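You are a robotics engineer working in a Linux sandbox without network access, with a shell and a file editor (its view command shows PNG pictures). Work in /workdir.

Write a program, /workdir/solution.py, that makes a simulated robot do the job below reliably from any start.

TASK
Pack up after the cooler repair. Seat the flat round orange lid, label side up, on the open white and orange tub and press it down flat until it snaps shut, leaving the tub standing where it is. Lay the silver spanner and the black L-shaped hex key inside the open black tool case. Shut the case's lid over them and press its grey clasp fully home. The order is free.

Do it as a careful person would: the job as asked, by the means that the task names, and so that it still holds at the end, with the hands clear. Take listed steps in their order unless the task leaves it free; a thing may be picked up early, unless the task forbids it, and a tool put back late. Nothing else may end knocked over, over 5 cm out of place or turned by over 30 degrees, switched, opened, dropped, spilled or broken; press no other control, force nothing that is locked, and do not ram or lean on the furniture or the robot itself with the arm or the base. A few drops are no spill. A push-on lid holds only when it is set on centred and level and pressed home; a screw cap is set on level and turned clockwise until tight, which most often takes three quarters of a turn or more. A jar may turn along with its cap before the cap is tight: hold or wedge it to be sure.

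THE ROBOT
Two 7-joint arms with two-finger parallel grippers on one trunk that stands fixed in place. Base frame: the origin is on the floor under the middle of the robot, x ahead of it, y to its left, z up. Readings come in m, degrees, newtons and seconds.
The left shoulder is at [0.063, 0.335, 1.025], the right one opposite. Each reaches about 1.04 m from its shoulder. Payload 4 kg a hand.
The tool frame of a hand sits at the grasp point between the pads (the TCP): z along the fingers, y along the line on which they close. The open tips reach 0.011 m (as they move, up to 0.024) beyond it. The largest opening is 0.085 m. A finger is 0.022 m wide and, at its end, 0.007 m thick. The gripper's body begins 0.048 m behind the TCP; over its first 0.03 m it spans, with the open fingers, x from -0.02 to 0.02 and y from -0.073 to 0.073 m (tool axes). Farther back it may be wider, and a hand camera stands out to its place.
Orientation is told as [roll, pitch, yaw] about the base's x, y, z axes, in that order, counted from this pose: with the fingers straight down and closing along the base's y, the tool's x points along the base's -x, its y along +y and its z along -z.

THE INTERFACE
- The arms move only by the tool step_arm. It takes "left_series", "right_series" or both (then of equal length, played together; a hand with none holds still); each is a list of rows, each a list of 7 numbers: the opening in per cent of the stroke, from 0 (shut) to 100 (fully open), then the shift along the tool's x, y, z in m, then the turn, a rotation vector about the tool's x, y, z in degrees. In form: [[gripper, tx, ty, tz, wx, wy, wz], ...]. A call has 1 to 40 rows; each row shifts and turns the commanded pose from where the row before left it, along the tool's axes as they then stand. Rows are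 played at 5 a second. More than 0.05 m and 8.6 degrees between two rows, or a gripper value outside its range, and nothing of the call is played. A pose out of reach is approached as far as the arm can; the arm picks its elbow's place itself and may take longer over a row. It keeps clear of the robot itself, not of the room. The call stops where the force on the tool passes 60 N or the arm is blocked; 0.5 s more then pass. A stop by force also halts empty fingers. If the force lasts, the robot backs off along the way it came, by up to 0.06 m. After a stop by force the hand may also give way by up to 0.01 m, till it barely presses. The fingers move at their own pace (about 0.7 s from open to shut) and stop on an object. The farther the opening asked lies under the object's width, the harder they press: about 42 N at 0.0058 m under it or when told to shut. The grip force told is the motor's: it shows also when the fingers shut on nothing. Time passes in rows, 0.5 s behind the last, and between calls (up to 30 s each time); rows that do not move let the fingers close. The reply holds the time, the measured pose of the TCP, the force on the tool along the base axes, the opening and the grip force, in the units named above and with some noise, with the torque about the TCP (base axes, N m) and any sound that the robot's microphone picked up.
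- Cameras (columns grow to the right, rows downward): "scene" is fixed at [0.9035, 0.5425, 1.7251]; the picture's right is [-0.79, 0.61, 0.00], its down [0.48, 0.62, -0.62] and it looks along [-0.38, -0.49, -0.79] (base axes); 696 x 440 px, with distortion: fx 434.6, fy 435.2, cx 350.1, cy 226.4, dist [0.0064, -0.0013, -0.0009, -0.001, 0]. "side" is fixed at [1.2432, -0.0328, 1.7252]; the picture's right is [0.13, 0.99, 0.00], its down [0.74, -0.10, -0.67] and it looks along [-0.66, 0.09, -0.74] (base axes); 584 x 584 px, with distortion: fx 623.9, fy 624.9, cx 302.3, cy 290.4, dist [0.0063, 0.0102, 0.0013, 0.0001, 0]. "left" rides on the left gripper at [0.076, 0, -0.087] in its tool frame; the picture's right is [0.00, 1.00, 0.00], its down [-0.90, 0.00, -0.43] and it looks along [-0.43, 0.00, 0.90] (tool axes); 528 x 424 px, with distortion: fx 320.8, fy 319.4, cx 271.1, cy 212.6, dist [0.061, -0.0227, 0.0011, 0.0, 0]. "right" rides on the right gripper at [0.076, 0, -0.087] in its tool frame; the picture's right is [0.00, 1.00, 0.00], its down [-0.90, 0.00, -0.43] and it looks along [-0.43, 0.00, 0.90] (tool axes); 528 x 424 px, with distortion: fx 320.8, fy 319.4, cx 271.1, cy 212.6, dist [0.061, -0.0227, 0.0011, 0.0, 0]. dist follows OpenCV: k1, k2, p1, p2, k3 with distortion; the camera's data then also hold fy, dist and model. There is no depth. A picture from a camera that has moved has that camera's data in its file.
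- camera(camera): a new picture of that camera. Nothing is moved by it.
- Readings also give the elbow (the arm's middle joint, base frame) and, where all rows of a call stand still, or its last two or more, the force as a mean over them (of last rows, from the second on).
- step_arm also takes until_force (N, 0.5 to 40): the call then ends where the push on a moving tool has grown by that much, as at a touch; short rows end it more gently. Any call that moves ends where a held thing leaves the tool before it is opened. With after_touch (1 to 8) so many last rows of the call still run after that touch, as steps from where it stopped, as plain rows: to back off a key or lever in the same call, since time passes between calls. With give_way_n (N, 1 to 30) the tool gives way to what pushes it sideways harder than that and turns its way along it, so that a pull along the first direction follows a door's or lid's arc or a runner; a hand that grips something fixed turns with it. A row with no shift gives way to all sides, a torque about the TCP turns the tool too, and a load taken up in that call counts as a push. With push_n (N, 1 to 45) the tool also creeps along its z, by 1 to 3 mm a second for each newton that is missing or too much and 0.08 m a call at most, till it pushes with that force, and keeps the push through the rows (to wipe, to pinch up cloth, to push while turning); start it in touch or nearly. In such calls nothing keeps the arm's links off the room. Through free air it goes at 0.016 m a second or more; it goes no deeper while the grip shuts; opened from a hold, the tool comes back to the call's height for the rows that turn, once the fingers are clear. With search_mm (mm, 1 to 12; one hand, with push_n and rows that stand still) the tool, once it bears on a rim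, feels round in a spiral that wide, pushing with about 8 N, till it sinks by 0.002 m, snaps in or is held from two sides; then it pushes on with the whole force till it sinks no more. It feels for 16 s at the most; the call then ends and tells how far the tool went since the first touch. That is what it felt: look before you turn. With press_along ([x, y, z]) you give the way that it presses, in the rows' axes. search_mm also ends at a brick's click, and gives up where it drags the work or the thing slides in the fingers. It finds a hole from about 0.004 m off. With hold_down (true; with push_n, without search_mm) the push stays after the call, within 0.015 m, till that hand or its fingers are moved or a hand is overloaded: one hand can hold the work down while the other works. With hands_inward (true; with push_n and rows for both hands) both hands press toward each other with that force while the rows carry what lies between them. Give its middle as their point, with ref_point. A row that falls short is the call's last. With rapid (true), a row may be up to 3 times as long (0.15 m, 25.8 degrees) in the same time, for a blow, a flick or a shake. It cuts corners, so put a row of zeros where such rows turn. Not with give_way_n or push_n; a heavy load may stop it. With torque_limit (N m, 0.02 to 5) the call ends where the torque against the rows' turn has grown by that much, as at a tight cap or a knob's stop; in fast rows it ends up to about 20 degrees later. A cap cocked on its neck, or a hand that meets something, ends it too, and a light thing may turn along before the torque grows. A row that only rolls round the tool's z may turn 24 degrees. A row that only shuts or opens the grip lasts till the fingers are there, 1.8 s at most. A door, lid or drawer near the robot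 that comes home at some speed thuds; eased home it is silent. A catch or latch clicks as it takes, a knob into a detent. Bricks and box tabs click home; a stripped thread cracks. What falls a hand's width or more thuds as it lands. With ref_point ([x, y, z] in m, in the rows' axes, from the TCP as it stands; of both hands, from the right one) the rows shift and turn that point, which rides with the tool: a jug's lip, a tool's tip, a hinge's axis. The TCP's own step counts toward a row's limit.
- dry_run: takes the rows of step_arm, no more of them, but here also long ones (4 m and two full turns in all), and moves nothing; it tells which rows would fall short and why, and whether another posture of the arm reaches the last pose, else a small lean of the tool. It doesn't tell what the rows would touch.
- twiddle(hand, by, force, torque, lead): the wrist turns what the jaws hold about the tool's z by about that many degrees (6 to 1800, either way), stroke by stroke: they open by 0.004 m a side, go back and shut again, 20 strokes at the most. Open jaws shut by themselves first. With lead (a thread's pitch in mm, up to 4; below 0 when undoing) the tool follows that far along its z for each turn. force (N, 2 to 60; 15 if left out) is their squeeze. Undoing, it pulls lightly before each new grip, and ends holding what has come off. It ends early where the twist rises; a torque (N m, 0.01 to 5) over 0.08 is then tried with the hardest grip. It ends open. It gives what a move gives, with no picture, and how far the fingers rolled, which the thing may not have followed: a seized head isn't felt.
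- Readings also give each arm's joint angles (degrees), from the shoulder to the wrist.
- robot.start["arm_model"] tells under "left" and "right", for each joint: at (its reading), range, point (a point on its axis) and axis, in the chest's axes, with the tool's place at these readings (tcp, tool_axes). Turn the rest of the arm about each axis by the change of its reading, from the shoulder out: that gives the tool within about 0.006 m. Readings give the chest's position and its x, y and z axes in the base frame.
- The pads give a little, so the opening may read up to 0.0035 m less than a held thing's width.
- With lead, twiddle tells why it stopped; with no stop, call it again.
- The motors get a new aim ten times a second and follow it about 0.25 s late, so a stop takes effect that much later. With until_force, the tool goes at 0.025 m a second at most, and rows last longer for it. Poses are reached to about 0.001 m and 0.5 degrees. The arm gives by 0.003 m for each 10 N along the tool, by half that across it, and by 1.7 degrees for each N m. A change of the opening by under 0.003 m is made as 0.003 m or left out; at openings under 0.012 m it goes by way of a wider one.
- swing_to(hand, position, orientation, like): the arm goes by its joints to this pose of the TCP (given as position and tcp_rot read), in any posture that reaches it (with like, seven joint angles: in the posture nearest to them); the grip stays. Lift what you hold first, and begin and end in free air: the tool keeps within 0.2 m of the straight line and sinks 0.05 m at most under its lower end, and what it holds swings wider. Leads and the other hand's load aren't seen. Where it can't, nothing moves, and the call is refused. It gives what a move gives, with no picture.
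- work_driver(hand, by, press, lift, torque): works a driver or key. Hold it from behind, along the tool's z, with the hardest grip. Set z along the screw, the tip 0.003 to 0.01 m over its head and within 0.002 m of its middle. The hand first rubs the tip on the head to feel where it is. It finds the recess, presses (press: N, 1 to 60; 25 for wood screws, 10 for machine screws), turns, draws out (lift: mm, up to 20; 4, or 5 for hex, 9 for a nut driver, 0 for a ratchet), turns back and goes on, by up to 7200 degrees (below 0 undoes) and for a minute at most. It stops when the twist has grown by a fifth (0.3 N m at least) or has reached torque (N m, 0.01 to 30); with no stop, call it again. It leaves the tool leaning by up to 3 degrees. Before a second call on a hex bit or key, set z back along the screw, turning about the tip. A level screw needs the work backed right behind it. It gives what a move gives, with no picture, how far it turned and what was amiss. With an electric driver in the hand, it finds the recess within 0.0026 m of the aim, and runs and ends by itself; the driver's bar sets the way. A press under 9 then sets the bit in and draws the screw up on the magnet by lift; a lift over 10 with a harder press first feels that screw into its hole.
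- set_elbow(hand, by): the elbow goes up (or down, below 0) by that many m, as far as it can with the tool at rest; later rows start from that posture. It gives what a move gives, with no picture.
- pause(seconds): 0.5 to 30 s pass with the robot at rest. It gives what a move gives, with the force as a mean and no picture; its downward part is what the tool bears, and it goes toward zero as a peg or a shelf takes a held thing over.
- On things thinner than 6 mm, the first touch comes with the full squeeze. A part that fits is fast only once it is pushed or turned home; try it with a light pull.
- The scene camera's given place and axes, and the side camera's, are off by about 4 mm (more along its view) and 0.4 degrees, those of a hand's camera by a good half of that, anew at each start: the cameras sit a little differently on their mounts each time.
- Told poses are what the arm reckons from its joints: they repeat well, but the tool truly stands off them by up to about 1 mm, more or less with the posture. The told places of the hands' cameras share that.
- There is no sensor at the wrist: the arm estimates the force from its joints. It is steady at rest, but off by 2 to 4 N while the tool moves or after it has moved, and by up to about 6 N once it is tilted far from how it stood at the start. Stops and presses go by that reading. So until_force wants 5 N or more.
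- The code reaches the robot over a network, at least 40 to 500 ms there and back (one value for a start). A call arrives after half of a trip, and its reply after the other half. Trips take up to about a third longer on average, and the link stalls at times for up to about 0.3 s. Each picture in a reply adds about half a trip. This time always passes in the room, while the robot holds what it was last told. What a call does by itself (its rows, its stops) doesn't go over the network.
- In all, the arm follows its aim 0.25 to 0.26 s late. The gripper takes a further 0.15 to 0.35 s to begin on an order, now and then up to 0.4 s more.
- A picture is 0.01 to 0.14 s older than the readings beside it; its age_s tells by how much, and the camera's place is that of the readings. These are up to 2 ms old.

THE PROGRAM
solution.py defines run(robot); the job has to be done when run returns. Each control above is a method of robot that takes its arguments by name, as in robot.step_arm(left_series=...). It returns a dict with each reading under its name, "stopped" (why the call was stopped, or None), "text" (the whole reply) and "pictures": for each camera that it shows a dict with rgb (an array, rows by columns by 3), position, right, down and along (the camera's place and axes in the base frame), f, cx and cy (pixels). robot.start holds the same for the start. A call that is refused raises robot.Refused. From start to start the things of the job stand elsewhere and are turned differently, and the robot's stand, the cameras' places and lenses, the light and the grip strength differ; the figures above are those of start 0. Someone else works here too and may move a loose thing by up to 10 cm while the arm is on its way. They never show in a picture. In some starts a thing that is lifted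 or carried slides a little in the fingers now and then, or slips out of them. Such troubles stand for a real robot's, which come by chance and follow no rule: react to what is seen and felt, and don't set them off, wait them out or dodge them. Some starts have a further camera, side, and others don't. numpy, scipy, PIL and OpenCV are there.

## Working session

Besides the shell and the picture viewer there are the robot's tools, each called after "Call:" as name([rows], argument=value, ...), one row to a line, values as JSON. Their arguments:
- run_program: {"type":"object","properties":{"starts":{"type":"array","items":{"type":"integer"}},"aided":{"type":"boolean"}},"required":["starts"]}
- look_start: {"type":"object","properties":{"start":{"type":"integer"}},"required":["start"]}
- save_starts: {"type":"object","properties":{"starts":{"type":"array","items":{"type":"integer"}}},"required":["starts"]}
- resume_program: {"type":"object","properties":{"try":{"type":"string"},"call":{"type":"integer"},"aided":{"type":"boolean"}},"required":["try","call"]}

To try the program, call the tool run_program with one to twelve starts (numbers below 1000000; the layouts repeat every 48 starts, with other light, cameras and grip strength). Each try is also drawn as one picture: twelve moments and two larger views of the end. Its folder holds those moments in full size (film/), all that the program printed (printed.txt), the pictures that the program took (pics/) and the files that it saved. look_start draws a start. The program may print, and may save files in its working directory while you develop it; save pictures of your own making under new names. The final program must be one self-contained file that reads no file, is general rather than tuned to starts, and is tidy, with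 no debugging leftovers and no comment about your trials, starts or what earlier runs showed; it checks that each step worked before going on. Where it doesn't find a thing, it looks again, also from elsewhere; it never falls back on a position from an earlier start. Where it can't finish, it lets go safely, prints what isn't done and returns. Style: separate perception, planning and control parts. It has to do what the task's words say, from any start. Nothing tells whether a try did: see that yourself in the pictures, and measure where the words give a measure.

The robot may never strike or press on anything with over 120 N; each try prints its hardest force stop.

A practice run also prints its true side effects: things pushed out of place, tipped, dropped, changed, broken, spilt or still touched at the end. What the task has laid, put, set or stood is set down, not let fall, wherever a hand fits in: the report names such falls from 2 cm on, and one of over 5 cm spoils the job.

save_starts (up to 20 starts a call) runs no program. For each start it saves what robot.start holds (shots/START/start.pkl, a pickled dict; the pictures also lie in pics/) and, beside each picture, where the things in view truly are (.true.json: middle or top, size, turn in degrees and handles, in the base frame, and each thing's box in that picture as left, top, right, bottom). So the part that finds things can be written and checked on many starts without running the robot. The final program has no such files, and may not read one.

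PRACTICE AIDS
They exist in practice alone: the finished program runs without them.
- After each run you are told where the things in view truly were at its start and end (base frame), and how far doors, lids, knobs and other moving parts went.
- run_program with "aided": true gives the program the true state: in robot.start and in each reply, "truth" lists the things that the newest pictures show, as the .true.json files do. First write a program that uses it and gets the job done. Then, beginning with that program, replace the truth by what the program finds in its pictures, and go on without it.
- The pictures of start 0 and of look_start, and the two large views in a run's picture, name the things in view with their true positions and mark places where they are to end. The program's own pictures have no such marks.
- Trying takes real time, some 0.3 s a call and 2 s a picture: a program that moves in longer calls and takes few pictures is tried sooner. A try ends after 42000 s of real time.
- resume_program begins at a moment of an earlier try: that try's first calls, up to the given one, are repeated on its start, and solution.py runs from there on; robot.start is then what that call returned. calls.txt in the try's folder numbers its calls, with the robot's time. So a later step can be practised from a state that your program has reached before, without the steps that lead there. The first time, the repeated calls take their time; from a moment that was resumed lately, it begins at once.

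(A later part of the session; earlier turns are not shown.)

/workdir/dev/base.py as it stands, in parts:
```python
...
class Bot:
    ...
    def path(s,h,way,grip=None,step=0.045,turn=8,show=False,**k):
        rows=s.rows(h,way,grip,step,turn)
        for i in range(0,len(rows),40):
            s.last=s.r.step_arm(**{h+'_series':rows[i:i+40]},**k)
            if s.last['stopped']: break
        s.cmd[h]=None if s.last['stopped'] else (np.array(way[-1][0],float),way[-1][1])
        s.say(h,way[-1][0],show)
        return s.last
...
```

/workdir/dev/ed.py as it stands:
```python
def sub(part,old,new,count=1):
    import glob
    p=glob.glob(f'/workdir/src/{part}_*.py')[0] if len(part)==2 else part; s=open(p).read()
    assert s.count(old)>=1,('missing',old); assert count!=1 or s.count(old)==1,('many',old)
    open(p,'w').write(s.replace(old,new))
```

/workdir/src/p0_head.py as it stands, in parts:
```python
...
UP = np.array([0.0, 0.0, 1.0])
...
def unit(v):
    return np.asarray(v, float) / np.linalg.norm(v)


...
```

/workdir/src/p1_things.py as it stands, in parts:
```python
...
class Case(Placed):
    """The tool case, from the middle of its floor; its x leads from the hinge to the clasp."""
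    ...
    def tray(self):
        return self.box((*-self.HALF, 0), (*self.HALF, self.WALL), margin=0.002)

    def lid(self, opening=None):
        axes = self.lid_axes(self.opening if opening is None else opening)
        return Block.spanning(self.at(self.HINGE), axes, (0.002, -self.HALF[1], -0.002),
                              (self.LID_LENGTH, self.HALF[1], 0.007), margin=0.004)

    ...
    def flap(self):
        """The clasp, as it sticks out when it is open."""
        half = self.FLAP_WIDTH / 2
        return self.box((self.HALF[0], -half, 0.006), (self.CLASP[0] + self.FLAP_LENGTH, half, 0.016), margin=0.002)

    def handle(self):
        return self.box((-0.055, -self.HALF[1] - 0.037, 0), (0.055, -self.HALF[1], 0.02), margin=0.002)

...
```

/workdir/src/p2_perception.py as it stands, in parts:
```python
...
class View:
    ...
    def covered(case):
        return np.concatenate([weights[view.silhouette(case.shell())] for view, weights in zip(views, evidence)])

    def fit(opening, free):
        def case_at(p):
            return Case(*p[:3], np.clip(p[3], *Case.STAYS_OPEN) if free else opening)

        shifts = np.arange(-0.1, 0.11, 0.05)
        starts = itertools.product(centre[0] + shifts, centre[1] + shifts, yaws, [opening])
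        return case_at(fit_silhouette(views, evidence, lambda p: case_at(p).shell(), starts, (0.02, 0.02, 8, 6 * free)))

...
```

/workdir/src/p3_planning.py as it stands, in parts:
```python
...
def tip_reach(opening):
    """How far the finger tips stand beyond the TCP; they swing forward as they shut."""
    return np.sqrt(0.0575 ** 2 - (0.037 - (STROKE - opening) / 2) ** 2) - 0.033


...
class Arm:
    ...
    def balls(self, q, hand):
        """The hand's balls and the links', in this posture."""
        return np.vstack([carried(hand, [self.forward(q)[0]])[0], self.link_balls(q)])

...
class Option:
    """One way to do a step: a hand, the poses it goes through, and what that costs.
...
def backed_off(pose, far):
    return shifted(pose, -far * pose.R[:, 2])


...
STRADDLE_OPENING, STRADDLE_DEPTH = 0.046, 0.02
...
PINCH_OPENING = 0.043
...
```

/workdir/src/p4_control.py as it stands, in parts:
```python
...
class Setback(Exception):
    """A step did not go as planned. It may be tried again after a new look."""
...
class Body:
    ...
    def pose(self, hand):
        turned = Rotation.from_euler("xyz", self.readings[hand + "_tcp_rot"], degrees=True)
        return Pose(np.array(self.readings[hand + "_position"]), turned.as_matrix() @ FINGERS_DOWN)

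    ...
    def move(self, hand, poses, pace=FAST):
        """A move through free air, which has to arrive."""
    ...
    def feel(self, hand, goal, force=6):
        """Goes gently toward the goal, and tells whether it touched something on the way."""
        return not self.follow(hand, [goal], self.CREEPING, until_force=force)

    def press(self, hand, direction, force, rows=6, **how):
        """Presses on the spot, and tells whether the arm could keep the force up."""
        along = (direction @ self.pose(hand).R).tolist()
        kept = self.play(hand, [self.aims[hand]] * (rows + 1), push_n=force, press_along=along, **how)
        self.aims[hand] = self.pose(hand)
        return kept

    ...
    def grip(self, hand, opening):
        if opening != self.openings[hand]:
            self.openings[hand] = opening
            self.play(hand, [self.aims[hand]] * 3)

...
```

```bash
cd /workdir && grep -n -B6 "SETBACK" runs/030_start5/trace.txt | cut -c1-200 | head -30; cat dev/t_carry.py; cat dev/t_lay.py | head -40; cat dev/t_plan.py | head -40
```

```text
71-39 84 grip<pick_tool<transfer_tool r [0.5654, -0.3177, 1.004] F [0.6, -2.5, -1.2] w 0.0237   
72-40 85 move<pick_tool<transfer_tool r [0.5857, -0.279, 0.9243] F [3.2, -2.8, -0.4] w 0.0237   
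73-41 87 feel<pick_tool<transfer_tool r [0.5912, -0.2707, 0.9068] F [2.8, -1.6, -1.0] w 0.0237   
74-42 88 pick_tool<transfer_tool<stow_tool r [0.5912, -0.2706, 0.9061] F [-0.5, -1.5, 6.2] w 0.024   
75-43 90 grip<pick_tool<transfer_tool r [0.591, -0.2701, 0.9063] F [-0.1, -3.4, 6.1] w 0.0061    | hex key [[0.607 -0.273 0.883] -119.0 0]
76-44 92 move<pick_tool<transfer_tool r [0.5904, -0.271, 0.9444] F [1.8, -1.4, -2.0] w 0.0 stopped in row 6 (right hand): the held thing left the tool; the comma   | hex key [[0.609 -0.275 0.882] -120
77:      SETBACK 0 the right hand was stopped: stopped in row 6 (right hand): the held thing left the tool; the commanded pose is now the measured one
--
118-72 VIEW 28 side case_has_left<check_stowed<stow_tool 
119-      has_left 0 468 473
120-      has_left 0 1234 1249
121-73 VIEW 29 right check_stowed<stow_tool<<lambda> 
122-      find_tool [ 0.6017 -0.1234] 167.0  0.2s
123-74 143 swing<travel<go r [0.4113, 0.133, 1.1908] F [3.4, -3.4, -2.0] w 0.0851   
124:      SETBACK 1 swing_to was refused: it found no way there; nothing moved
exec(open('/workdir/dev/diag.py').read())
for n in map(int,sys.argv[1:]) if sys.argv[1:] else range(36):
    sc,arms,Q=setup(n); Q={h:arms[h].postures(parking_options(h)[0].poses[0])[0] for h in HANDS}; out=f'{n}'
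    for k in TOOLS:
        t0=time.time(); tool=sc.tools[k]
        for hop in range(3):
            P=Planner(arms,sc,Q)
            for placing in(stowing_options,relay_options):
                g=plan_tool_transfer(P,sc,tool,placing)
                if g: break
            if not g:
                r=P.best(raking_options(P,sc,tool)); out+=' RAKE' if r else ' NONE'
                if not r: break
                tool=tool.put(tool.origin+(r.poses[3].p-r.poses[2].p)*(1,1,0)*0.85,0); sc.tools[k]=tool; continue
            L=P.supposing(g.hand,g.postures[-1]); p=L.best(placing(L,sc,g.hand,tool,g.poses[1])); c=np.array([x.p for x in p.poses[:-3]])
            out+=f" | {k.name[0]} {'relay ' if placing is relay_options else ''}{g.hand[0]} lean {g.lean} {'HIGH' if c[:,2].max()>BENCH+0.2 else 'round' if len(c)>3 else 'low'} risk {fall_risk(sc.bench,c):.1f} depth {sc.bench.depth(c).min():.2f} cost {g.cost:.1f}+{p.cost:.1f}"
            tool=p.laid
            if placing is stowing_options: sc.stowed[k]=tool; del sc.tools[k]; break
            sc.tools[k]=tool
        out+=f' {time.time()-t0:.0f}s'
    print(out,flush=True)
exec(open('/workdir/dev/diag.py').read())
for n in range(36):
    sc,arms,Q=setup(n); c=sc.case
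    print(n,c.origin[:2].round(2),round(c.yaw%360),round(c.opening),'depth %.2f'%sc.bench.depth(c.origin),[((t.origin-c.origin)@c.axes)[:2].round(2).tolist()+[round(float(sc.bench.depth(t.origin)),2)] for t in sc.tools.values()],len(sc.clutter))
print(np.degrees(arms['left'].low),np.degrees(arms['left'].high))
exec(open('/workdir/dev/lib.py').read())
def d(o,*a): return 'NONE' if o is None else f"{o.hand[0]}{o.cost:.1f}{'' if o.route is None else 's%d'%len(o.route)}"+''.join(f' {x}' for x in a)
def test(n):
    st,sc=true_scene(n); arms={h:Arm(st,h) for h in HANDS}; Q={h:arms[h].postures(survey_pose(y,0.42))[0] for h,y in(('left',0.42),('right',-0.42))}; o=f'{n} '; t0=time.time(); laid=[]
    for k,t in sc.tools.items():
        P=Planner(arms,sc,Q); g=plan_tool_transfer(P,t,0,sc.case,laid)
        p=g and P.supposing(g.hand,g.postures[-1]).best(tool_place_options(P,g.hand,t,g.poses[1],0,sc.case,laid))
        o+=f'{k[0]}:{d(g,g and g.leans[:2])}>{d(p)} '
        if p: laid.append(p.laid)
    t1=time.time(); P=Planner(arms,sc,Q); l=P.best(lowering_options(sc.case)); o+=f'low:{d(l,l and round(float(np.degrees(np.arccos(-l.way[1][2])))),l and l.way[2])} '
    t2=time.time(); sc.case.opening=0; P=Planner(arms,sc,Q); c=plan_clasping(P,sc.case); h=c and plan_holding(P,c,sc.case); o+=f'clasp:{d(c,c and c.lean)} hold:{d(h,h and round(float(np.degrees(np.arccos(-h.poses[0].R[2,2])))),h and h.back)} '
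    t3=time.time(); goal=plan_lid_slide(P,sc)
    if goal is None: o+='slide NONE'
    else:
        s=P.best(stroke_options(P,[sc.lid,goal],('lid','bench'))); g=plan_lid_grip(P,sc.bench,goal,sc.tub); o+=f'slide {goal[1]-sc.lid[1]:.2f} {d(s)} grip:{d(g,g.way)} '
        sc.lid=sc.tub+0.005*UP; P=Planner(arms,sc,Q); o+='press:'+d(P.best(stroke_options(P,[sc.lid],('lid','tub'))))
    return o+' t'+str(np.diff([t0,t1,t2,t3,time.time()]).round().astype(int))
from multiprocessing import Pool
for r in Pool(2).imap(test,eval(sys.argv[1])): print(r,flush=True)
```

```bash
cd /workdir && cat > tmp/e10.py <<'EOF'
import sys; sys.path.insert(0,'dev')
from ed import sub
sub('p1','''    STAYS_OPEN = (85, 106)      # between these angles; from less the lid falls shut
''','''    STAYS_OPEN = (90, 105)      # between these angles, and a jolt may swing it from one to the other
''')
sub('p1','''        return {"case": self.tray(), "case lid": self.lid(), "case handle": self.handle(), "clasp": self.flap()}
''','''        upright, laid_back = self.STAYS_OPEN if self.opening else (0, 0)
        return {"case": self.tray(), "case lid": self.lid(upright), "case lid laid back": self.lid(laid_back),
                "case handle": self.handle(), "clasp": self.flap()}
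''')
sub('p3','''            if name not in ignores:
                mine = balls[:, touching:] if name in touches else balls''','''            if not name.startswith(ignores):
                mine = balls[:, touching:] if name in touches else balls''')
sub('p2','''        was_shut = last is not None and last.opening == 0
        case = max(fit(95, True), fit(0, False),
                   key=lambda found: covered(found).sum() * (1.08 if (found.opening == 0) == was_shut else 1))
''','''        favour_shut = 1.08 if last is not None and last.opening == 0 else 0.8   # a lid seen edge-on hardly shows
        case = max(fit(97, True), fit(0, False),
                   key=lambda found: covered(found).sum() * (1 if found.opening else favour_shut))
''')
sub('p3','''    openings = np.linspace(case.opening, nearly_shut, 11)
    poses = []
    for opening, play in zip(openings, [0.017, 0.008] + [0] * 9):
''','''    openings = np.linspace(np.mean(Case.STAYS_OPEN), nearly_shut, 11)
    poses = []
    for opening, play, depth in zip(openings, [0.017, 0.008] + [0] * 9, [0.028] + [0.02] * 10):
''')
sub('p3','(STRADDLE_DEPTH - tip_reach(STRADDLE_OPENING))','(depth - tip_reach(STRADDLE_OPENING))')
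sub('p3','STRADDLE_OPENING, STRADDLE_DEPTH = 0.046, 0.02','STRADDLE_OPENING = 0.046')
sub('p4','''    body.grip(hand, plan.opening)
    body.move(hand, [backed_off(astride, 0.035)], body.BRISK)
    if body.feel(hand, astride, 8):
        raise Setback("the fingers met the case's lid")
''','''    body.move(hand, [backed_off(astride, 0.035)], body.BRISK)
    if body.feel(hand, astride, 8):
        raise Setback("the fingers met the case's lid")
    body.grip(hand, plan.opening)
''')
sub('p4','''(before.p[2] + 0.009 - body.aims[hand].p[2])''','''(before.p[2] + 0.007 - body.aims[hand].p[2])''')
sub('p4','''    for force in (13, 19, 25, 31, 38, 45):
        if "click" in body.sounds or (before.p - body.pose(hand).p) @ ahead > 0.06:
            break
        body.press(hand, unit(-ahead - 0.25 * UP), force)
    print("clasp force", force)
''','''    downward = np.clip((pinch.lean + 8) / 80, 0, 0.27)    # just enough not to ride up the flap
    for force in (15, 22, 28, 33, 37, 42):
        kept = body.press(hand, unit(-ahead - downward * UP), force, rows=8)
        if not kept or "click" in body.sounds or (before.p - body.pose(hand).p) @ ahead > 0.06:
            break
    print("clasp force", force)
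''')
sub('p3','''(max(lean, 0) / 22) ** 2 + abs(lean) / 60 + (slant / 60) ** 2''','''(max(lean, 0) / 22) ** 2 + abs(lean) / 60 + 0.4 * (lean < 0) + (slant / 60) ** 2''')
sub('p3','''        yield Option((max(lean, 0) / 22) ** 2 + abs(lean) / 60 + 0.4 * (lean < 0) + (slant / 60) ** 2, hand, poses, PINCH_OPENING,
                     ("bench", "clasp"), ("case", "case lid"), lean=lean, side=side)''','''        cost = (max(lean, 0) / 22) ** 2 + abs(lean) / 60 + 0.4 * (lean < 0) + (slant / 60) ** 2
        yield Option(cost, hand, poses, PINCH_OPENING, ("bench", "clasp"), ("case", "case lid"), lean=lean, side=side)''')
EOF
python3 tmp/e10.py; grep -n '"case lid"\|ignores\|("lid",)' src/p3*.py src/p4*.py
```

```text
src/p3_planning.py:127:    touches names the things that the fingers may touch, ignores those left out of the check.
src/p3_planning.py:132:    def __init__(self, cost, hand, poses, opening=0.0, touches=(), ignores=(), load=None, begun=False, **details):
src/p3_planning.py:134:        self.touches, self.ignores, self.load, self.begun = touches, ignores, load, begun
src/p3_planning.py:190:    def gaps(self, balls, other_arm, touching=0, touches=(), ignores=()):
src/p3_planning.py:196:            if not name.startswith(ignores):
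src/p3_planning.py:206:        return self.gaps(carried(balls, poses), other_arm, touching, option.touches, option.ignores)
src/p3_planning.py:626:                             STRADDLE_OPENING, ("case", "case handle"), ("case lid",))
src/p3_planning.py:664:        yield Option(cost, hand, poses, PINCH_OPENING, ("bench", "clasp"), ("case", "case lid"), lean=lean, side=side)
src/p3_planning.py:678:                         touches=("case", "case lid"), back=back)
src/p3_planning.py:710:                      backed_off(there, 0.11)], DRAG_OPENING, ("case", "case lid"))
src/p3_planning.py:755:                     LID_OPENING, ("bench",), ("lid",))
src/p3_planning.py:811:    in_the_way = scene.standing(but=("lid",)) + scene.clutter
```

```bash
cd /workdir && cat > tmp/e11.py <<'EOF'
import sys; sys.path.insert(0,'dev')
from ed import sub
sub('p3','if not name.startswith(ignores):','if name not in ignores:')
sub('p1','''        upright, laid_back = self.STAYS_OPEN if self.opening else (0, 0)
        return {"case": self.tray(), "case lid": self.lid(upright), "case lid laid back": self.lid(laid_back),
                "case handle": self.handle(), "clasp": self.flap()}
''','''        lids = zip(("case lid", "case lid laid back"), map(self.lid, self.STAYS_OPEN if self.opening else [0]))
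        return {"case": self.tray(), "case handle": self.handle(), "clasp": self.flap(), **dict(lids)}
''')
sub('p3','''("case", "case handle"), ("case lid",))''','''("case", "case handle"), ("case lid", "case lid laid back"))''')
EOF
python3 tmp/e11.py; (python3 dev/t_carry.py $(seq 0 17) > tmp/c3.txt &  python3 dev/t_carry.py $(seq 18 35) > tmp/c4.txt; wait); cat tmp/c3.txt tmp/c4.txt | sed 's/ lean [-0-9]*//g; s/depth/d/g; s/cost/c/g'
```

```text
0 | s r low risk 0.3 d 0.18 c 0.6+1.1 1s | h r low risk 0.3 d 0.10 c 0.6+1.5 2s
1 | s r round risk 0.8 d 0.17 c 0.9+2.3 2s | h r low risk 0.4 d 0.10 c 0.9+3.0 2s
2 | s r low risk 0.4 d 0.14 c 0.7+1.9 2s | h r low risk 0.3 d 0.07 c 0.6+2.7 3s
3 NONE 0s | h r HIGH risk 1.6 d 0.16 c 0.6+2.7 5s
4 | s r low risk 0.3 d 0.14 c 0.6+1.4 4s | h r low risk 0.5 d 0.11 c 0.6+1.8 2s
5 | s r HIGH risk 1.2 d 0.19 c 0.9+2.2 5s | h r HIGH risk 1.2 d 0.16 c 1.0+5.6 5s
6 | s r round risk 0.7 d 0.07 c 0.6+1.6 2s | h r round risk 0.5 d 0.10 c 0.6+2.0 3s
7 RAKE | s r round risk 0.3 d 0.16 c 0.6+1.5 3s | h r low risk 0.3 d 0.18 c 0.6+1.7 3s
8 | s r round risk 0.9 d 0.03 c 0.7+3.2 2s | h r round risk 0.5 d 0.14 c 1.2+4.8 5s
9 | s r low risk 0.4 d 0.15 c 0.0+1.2 2s | h r low risk 0.3 d 0.07 c 0.0+1.7 3s
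10 | s r round risk 0.4 d 0.18 c 0.6+1.6 1s | h r low risk 0.3 d 0.16 c 0.6+2.0 2s
11 | s r HIGH risk 1.5 d 0.16 c 0.6+2.8 4s | h r HIGH risk 2.8 d 0.08 c 0.7+4.8 13s
12 | s r HIGH risk 1.6 d 0.16 c 0.6+3.1 4s | h relay r low risk 0.2 d 0.04 c 0.8+2.8 | h relay r low risk 0.0 d 0.04 c 0.7+2.5 | h relay r low risk 0.0 d 0.04 c 0.7+2.5 23s
13 | s r round risk 0.4 d 0.10 c 0.6+1.3 3s | h r round risk 0.5 d 0.06 c 0.6+1.8 3s
14 | s r low risk 0.3 d 0.21 c 0.0+1.3 1s | h r low risk 0.3 d 0.08 c 0.0+1.8 2s
15 | s r low risk 0.4 d 0.24 c 0.9+1.8 2s | h r low risk 0.6 d 0.08 c 0.7+5.0 3s
16 | s r low risk 0.4 d 0.23 c 0.6+1.7 2s | h r low risk 0.3 d 0.20 c 1.0+1.7 2s
17 | s r low risk 0.4 d 0.11 c 0.4+1.6 4s | h r low risk 0.6 d 0.05 c 0.1+2.3 2s
18 | s r low risk 0.4 d 0.24 c 0.7+1.4 5s | h r low risk 0.4 d 0.12 c 0.0+1.6 3s
19 | s r round risk 1.5 d 0.03 c 0.6+2.6 4s RAKE | h r round risk 1.7 d 0.03 c 0.7+3.2 4s
20 | s r low risk 0.2 d 0.17 c 0.0+1.1 1s | h r low risk 0.5 d 0.13 c 0.0+1.8 3s
21 RAKE | s r low risk 0.2 d 0.12 c 0.0+1.3 3s | h r round risk 0.4 d 0.06 c 0.1+2.0 3s
22 | s r HIGH risk 1.3 d 0.21 c 0.6+2.2 6s | h relay r low risk 0.1 d 0.13 c 1.2+0.9 | h r HIGH risk 1.1 d 0.13 c 1.0+3.0 9s
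23 | s r low risk 0.4 d 0.19 c 0.6+1.5 2s | h r low risk 0.4 d 0.25 c 0.7+1.8 2s
24 RAKE | s r round risk 0.3 d 0.09 c 0.8+1.4 3s | h r round risk 0.4 d 0.06 c 0.6+1.8 3s
25 | s r round risk 1.0 d 0.05 c 0.8+2.6 1s | h r round risk 1.2 d 0.05 c 1.0+3.5 2s
26 | s r low risk 0.3 d 0.18 c 0.6+1.3 2s | h r low risk 0.4 d 0.09 c 0.0+2.0 2s
27 | s r low risk 0.4 d 0.16 c 0.0+1.3 2s | h r low risk 0.4 d 0.10 c 0.0+2.1 2s
28 | s r low risk 0.3 d 0.14 c 0.9+1.8 4s | h r round risk 0.3 d 0.10 c 0.0+2.0 3s
29 | s r low risk 0.5 d 0.21 c 0.0+1.5 3s | h l low risk 0.2 d 0.15 c 0.3+1.1 4s
30 | s r low risk 0.2 d 0.10 c 0.0+1.6 3s | h r low risk 0.3 d 0.18 c 0.6+2.1 5s
31 | s r low risk 0.3 d 0.15 c 0.6+1.2 3s | h r low risk 0.4 d 0.10 c 0.0+2.2 3s
32 | s l HIGH risk 5.1 d 0.05 c 0.8+6.6 4s | h l HIGH risk 1.5 d 0.16 c 1.0+6.0 5s
33 | s r low risk 0.4 d 0.17 c 0.6+1.2 1s | h r low risk 0.3 d 0.14 c 0.0+2.1 2s
34 NONE 0s | h r low risk 0.3 d 0.18 c 0.0+1.2 4s
35 | s r low risk 0.4 d 0.25 c 0.6+1.4 2s | h r low risk 0.4 d 0.11 c 0.8+2.0 2s
```

```bash
cd /workdir && ls && wc -l src/*.py && cat mk.sh && cat src/p0*.py src/p1*.py
```

```text
dev
last.sh
mk.sh
mont.py
pics
runs
shots
solution.py
src
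start0
summ.py
tmp
   132 src/p0_head.py
   216 src/p1_things.py
   524 src/p2_perception.py
   825 src/p3_planning.py
   729 src/p4_control.py
    47 src/p5_job.py
  2473 total
#!/bin/bash
cd /workdir; cat src/p*.py "$@" > solution.py; python3 -m pyflakes solution.py 2>/dev/null | head; python3 -c "import ast;ast.parse(open('solution.py').read())"
"""Pack up after the cooler repair.

The spanner and the hex key are laid in the tool case, the case is eased shut and
its clasp pressed home, and the orange lid is seated on the tub and snapped on.

Parts: geometry, the things' shapes, perception, planning, control, the job.
Lengths are in metres in the base frame, angles in degrees unless they are joints'.
"""
import contextlib
import copy
import heapq
import itertools
import re
from collections import defaultdict, namedtuple

import cv2
import numpy as np
from scipy import ndimage
from scipy.spatial.distance import cdist
from scipy.spatial.transform import Rotation

# ================================================================ geometry

UP = np.array([0.0, 0.0, 1.0])
FINGERS_DOWN = np.diag([-1.0, 1.0, -1.0])
HANDS = ("left", "right")

Pose = namedtuple("Pose", "p R")    # place, and axes as columns


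def other_hand(hand):
    return "right" if hand == "left" else "left"


def unit(v):
    return np.asarray(v, float) / np.linalg.norm(v)


def cos(angle):
    return np.cos(np.radians(angle))


def sin(angle):
    return np.sin(np.radians(angle))


def heading(yaw):
    """The level direction at this yaw."""
    return np.stack([cos(yaw), sin(yaw), np.zeros_like(yaw, float)], -1)


def yaw_of(v):
    return np.degrees(np.arctan2(v[1], v[0]))


def wrapped(angle, period=360):
    return (angle + period / 2) % period - period / 2


def turn(axis, angle):
    return Rotation.from_rotvec(np.radians(angle) * unit(axis)).as_matrix()


def yawed(yaw):
    c, s = cos(yaw), sin(yaw)
    return np.array([[c, -s, 0.0], [s, c, 0.0], [0.0, 0.0, 1.0]])


def turn_between(R, Q):
    """The rotation vector, in R's own axes, that takes R to Q."""
    return Rotation.from_matrix(R.T @ Q).as_rotvec(degrees=True)


def tool_axes(z, x):
    """Axes with the fingers along z and the camera's side as near to x as can be."""
    z = unit(z)
    x = unit(x - z * (x @ z))
    return np.column_stack([x, np.cross(z, x), z])


def leaning(lean, yaw):
    """The fingers' direction, tipped from straight down toward this yaw."""
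    return sin(lean) * heading(yaw) - cos(lean) * UP


def shifted(pose, by):
    return Pose(pose.p + by, pose.R)


def level_gap(a, b):
    return float(np.hypot(a[0] - b[0], a[1] - b[1]))


def between(a, b, step, step_turn):
    """Poses along the straight way from a to b, without a itself."""
    spin = turn_between(a.R, b.R)
    n = int(max(np.linalg.norm(b.p - a.p) / step, np.linalg.norm(spin) / step_turn)) + 1
    parts = np.arange(1, n + 1) / n
    turns = Rotation.from_rotvec(np.outer(parts, spin), degrees=True).as_matrix()
    return [Pose(a.p + t * (b.p - a.p), a.R @ Q) for t, Q in zip(parts, turns)]


def traced(poses, step=0.03, step_turn=12):
    """The way through these poses in small steps."""
    return poses[:1] + [x for a, b in zip(poses, poses[1:]) for x in between(a, b, step, step_turn)]


class Block:
    """A box, whose upright edges may be rounded out by a radius: with no width, a cylinder."""

    def __init__(self, centre, half, axes=np.eye(3), radius=0.0, margin=0.005):
        self.centre, self.half, self.axes = np.asarray(centre, float), np.asarray(half, float), axes
        self.radius, self.margin = radius, margin

    @classmethod
    def spanning(cls, origin, axes, low, high, **more):
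        low, high = np.array(low), np.array(high)
        return cls(origin + axes @ (low + high) / 2, (high - low) / 2, axes, **more)

    def distance(self, points):
        out = np.abs((points - self.centre) @ self.axes) - self.half
        side = np.hypot(np.maximum(out[..., 0], 0), np.maximum(out[..., 1], 0)) - self.radius
        return np.hypot(np.maximum(side, 0), np.maximum(out[..., 2], 0))

    def corners(self, grow=0.0):
        signs = np.array(list(itertools.product((-1, 1), repeat=3)))
        points = signs * (self.half + grow)
        if self.radius:
            points = (points[:, None] + self.radius * heading(np.arange(0, 360, 30))).reshape(-1, 3)
        return self.centre + points @ self.axes.T


# ================================================================ the things' shapes

BENCH = 0.880               # height of the bench top
LID_RADIUS = 0.059
LID_HEIGHT = 0.0095
LABEL_RADIUS = 0.0415
TUB_RADIUS = 0.055
TUB_HEIGHT = 0.089
LID_ON_TUB = 0.094          # height of the lid's top while it lies loose on the tub


def on_bench(x, y, height=0.0):
    return np.array([x, y, BENCH + height])


def upright_cylinder(foot, radius, height, margin=0.005):
    return Block(foot + UP * height / 2, (0, 0, height / 2), radius=radius, margin=margin)


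def tub_block(rim):
    return upright_cylinder(on_bench(*rim[:2]), TUB_RADIUS, TUB_HEIGHT)


def lid_block(top):
    return upright_cylinder(top - UP * LID_HEIGHT, LID_RADIUS, LID_HEIGHT, margin=0.002)


class Placed:
    """Something that stands on the bench, with its own level axes."""

    def __init__(self, x, y, yaw):
        self.origin, self.yaw, self.axes = on_bench(x, y), yaw, yawed(yaw)

    def at(self, *local):
        return self.origin + np.array(local, float).squeeze() @ self.axes.T

    def box(self, low, high, **more):
        return Block.spanning(self.origin, self.axes, low, high, **more)

    def moved_from(self, before):
        """How far it has moved, with a turn counted at a tenth of a metre from its middle."""
        return level_gap(self.origin, before.origin) + 0.1 * np.radians(abs(wrapped(self.yaw - before.yaw)))


class Bench(Placed):
    """The bench, from its front left corner; its x leads inward from the front edge."""

    def depth(self, points):
        return (points - self.origin) @ self.axes[:, 0]

    def holds(self, points):
        local = (points - self.origin) @ self.axes
        return (local[..., 0] > 0) & (local[..., 1] < 0)

    def blocks(self):
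        return {"bench": self.box((0, -2.2, -0.3), (1.2, 0, 0), margin=0.002),
                "chair": self.box((0.15, 0.02, -0.5), (1.2, 0.6, 0.12), margin=0.01)}


class Cooler(Placed):
    HALF = np.array([0.162, 0.275])
    RED_HEIGHT, HEIGHT = 0.19, 0.315

    def red_part(self):
        return self.box((*-self.HALF, 0), (*self.HALF, self.RED_HEIGHT))

    def blocks(self):
        wide, long = self.HALF
        return {"cooler": self.box((-wide, -long, 0), (wide, long, self.HEIGHT), margin=0.018),
                "cooler handles": self.box((-0.085, -long - 0.035, 0), (0.085, long + 0.035, 0.1), margin=0.01),
                "cooler latch": self.box((-wide - 0.025, -0.06, 0), (wide + 0.025, 0.06, 0.08), margin=0.01)}


class Case(Placed):
    """The tool case, from the middle of its floor; its x leads from the hinge to the clasp."""
    HALF = np.array([0.098, 0.129])
    INNER = np.array([0.09, 0.12])
    FLOOR, WALL, TOP = 0.004, 0.026, 0.035
    HINGE = np.array([-0.101, 0.0, 0.028])
    CLASP = np.array([0.1035, 0.0, 0.012])
    FLAP_LENGTH, FLAP_WIDTH = 0.030, 0.028
    LID_LENGTH = 0.2
    STAYS_OPEN = (90, 105)      # between these angles, and a jolt may swing it from one to the other

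    def __init__(self, x, y, yaw, opening):
        super().__init__(x, y, yaw)
        self.opening = opening

    def lid_axes(self, opening):
        c, s = cos(opening), sin(opening)
        return self.axes @ np.array([[c, 0, -s], [0, 1, 0], [s, 0, c]])

    def tray(self):
        return self.box((*-self.HALF, 0), (*self.HALF, self.WALL), margin=0.002)

    def lid(self, opening=None):
        axes = self.lid_axes(self.opening if opening is None else opening)
        return Block.spanning(self.at(self.HINGE), axes, (0.002, -self.HALF[1], -0.002),
                              (self.LID_LENGTH, self.HALF[1], 0.007), margin=0.004)

    def shell(self):
        return [self.tray(), self.lid()]

    def outlined(self):
        """The blocks whose edges show against the bench, each with the spacing of the points to look at."""
        body = self.box((*-self.HALF, 0.004), (*self.HALF, (self.WALL if self.opening else self.TOP) - 0.001))
        flap = self.box((self.HALF[0], -self.FLAP_WIDTH / 2, 0.012), (0.133, self.FLAP_WIDTH / 2, 0.019))
        return [(body, 0.014), (flap, 0.004)]

    def floor(self):
        return self.box((*-self.INNER, self.FLOOR), (*self.INNER, self.FLOOR))

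    def flap(self):
        """The clasp, as it sticks out when it is open."""
        half = self.FLAP_WIDTH / 2
        return self.box((self.HALF[0], -half, 0.006), (self.CLASP[0] + self.FLAP_LENGTH, half, 0.016), margin=0.002)

    def handle(self):
        return self.box((-0.055, -self.HALF[1] - 0.037, 0), (0.055, -self.HALF[1], 0.02), margin=0.002)

    def blocks(self):
        lids = zip(("case lid", "case lid laid back"), map(self.lid, self.STAYS_OPEN if self.opening else [0]))
        return {"case": self.tray(), "case handle": self.handle(), "clasp": self.flap(), **dict(lids)}

    def room_inside(self, points):
        """How far these points lie inside the walls, at the least."""
        return (self.INNER - np.abs((points - self.origin) @ self.axes)[..., :2]).min((-1, -2))

    def has_at_wall(self, tool):
        """Whether the tool touches a wall or lies across one, from inside or from outside."""
        return self.room_inside(tool.outline()) < 0.003 and self.tray().distance(tool.outline()).min() < 0.004


class Tool(Placed):
    """A flat tool, from the place where it is gripped; its x runs along the shaft."""

    def __init__(self, kind, x, y, yaw, mirrored=False, level=0.0, in_sight=1.0):
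        super().__init__(x, y, yaw)
        self.kind, self.mirrored = kind, mirrored
        self.level = level          # of what it lies on, over the bench
        self.in_sight = in_sight    # the share of it that the picture showed

    def outline(self):
        """Points along the tool's middle line."""
        return self.at(self.kind.spine * (1, -1 if self.mirrored else 1, 0))

    def near_ends(self):
        """Points on its top, a finger's half width short of each end."""
        points = np.array([(*place, 0) - 0.013 * heading(yaw) for place, yaw in self.kind.ends])
        return self.at(points * (1, -1 if self.mirrored else 1, 0)) + (self.level + self.kind.thickness) * UP

    def put(self, origin, spin):
        return Tool(self.kind, *origin[:2], self.yaw + spin, self.mirrored, self.level)

    def riding(self, before, after):
        """Where it lies once the thing that it lies in has moved."""
        return self.put(after.at((self.origin - before.origin) @ before.axes), after.yaw - before.yaw)


class ToolKind:
    """A tool's shape: straight bars (from, to, width), and free ends (place, direction)."""

    def __init__(self, name, bars, ends, grip_width, thickness):
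        self.name, self.grip_width, self.thickness = name, grip_width, thickness
        self.bars, self.ends = bars, ends
        self.spine = np.vstack([np.linspace((*a, 0), (*b, 0), 8) for a, b, _ in bars])


SPANNER = ToolKind("spanner", [((-0.072, 0), (0.072, 0), 0.012)],
                   [((-0.074, 0), 180), ((0.074, 0), 0)], grip_width=0.011, thickness=0.007)
HEX_KEY = ToolKind("hex key", [((-0.054, 0), (0.036, 0), 0.005), ((0.038, 0.006), (0.038, 0.031), 0.005)],
                   [((-0.055, 0), 180), ((0.038, 0.033), 90)], grip_width=0.005, thickness=0.005)
TOOLS = (SPANNER, HEX_KEY)


class Scene:
    """What is known of the bench and the things on it. Of lid and tub: the middle of the top.

    tools holds those that lie on the bench, stowed those that lie in the case, by their kind.
    """

    def __init__(self):
        self.bench = self.cooler = self.case = self.tub = self.lid = None
        self.tools, self.stowed, self.clutter = {}, {}, []
        self.last_held = {}         # for each kind of tool, the place under the hand that had it last
        self.case_in_sight = False
        self.case_home = None       # where the case is to be left
        self.case_handled = False   # whether the robot has touched it since it was last seen

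    def lid_is_on_tub(self):
        return self.lid is not None and self.lid[2] > BENCH + TUB_HEIGHT

    def move_case(self, case):
        if self.case is None:
            self.case_home = case.origin
        elif not self.case_handled and level_gap(case.origin, self.case.origin) > 0.02:
            self.case_home = self.case_home + case.origin - self.case.origin    # someone else wants it there
        self.stowed = {kind: tool.riding(self.case, case) for kind, tool in self.stowed.items()}
        self.case, self.case_handled = case, False

    def blocks(self):
        blocks = {f"clutter {i}": block for i, block in enumerate(self.clutter)}
        for thing in (self.bench, self.cooler, self.case):
            blocks.update(thing.blocks() if thing else {})
        if self.tub is not None:
            blocks["tub"] = tub_block(self.tub)
        if self.lid is not None:
            blocks["lid"] = lid_block(self.lid)
        return blocks

    def standing(self, but=()):
        """The things on the bench, which hide it from a camera."""
        return [block for name, block in self.blocks().items()
                if not name.startswith(("bench", "chair", "clutter", *but))]
```

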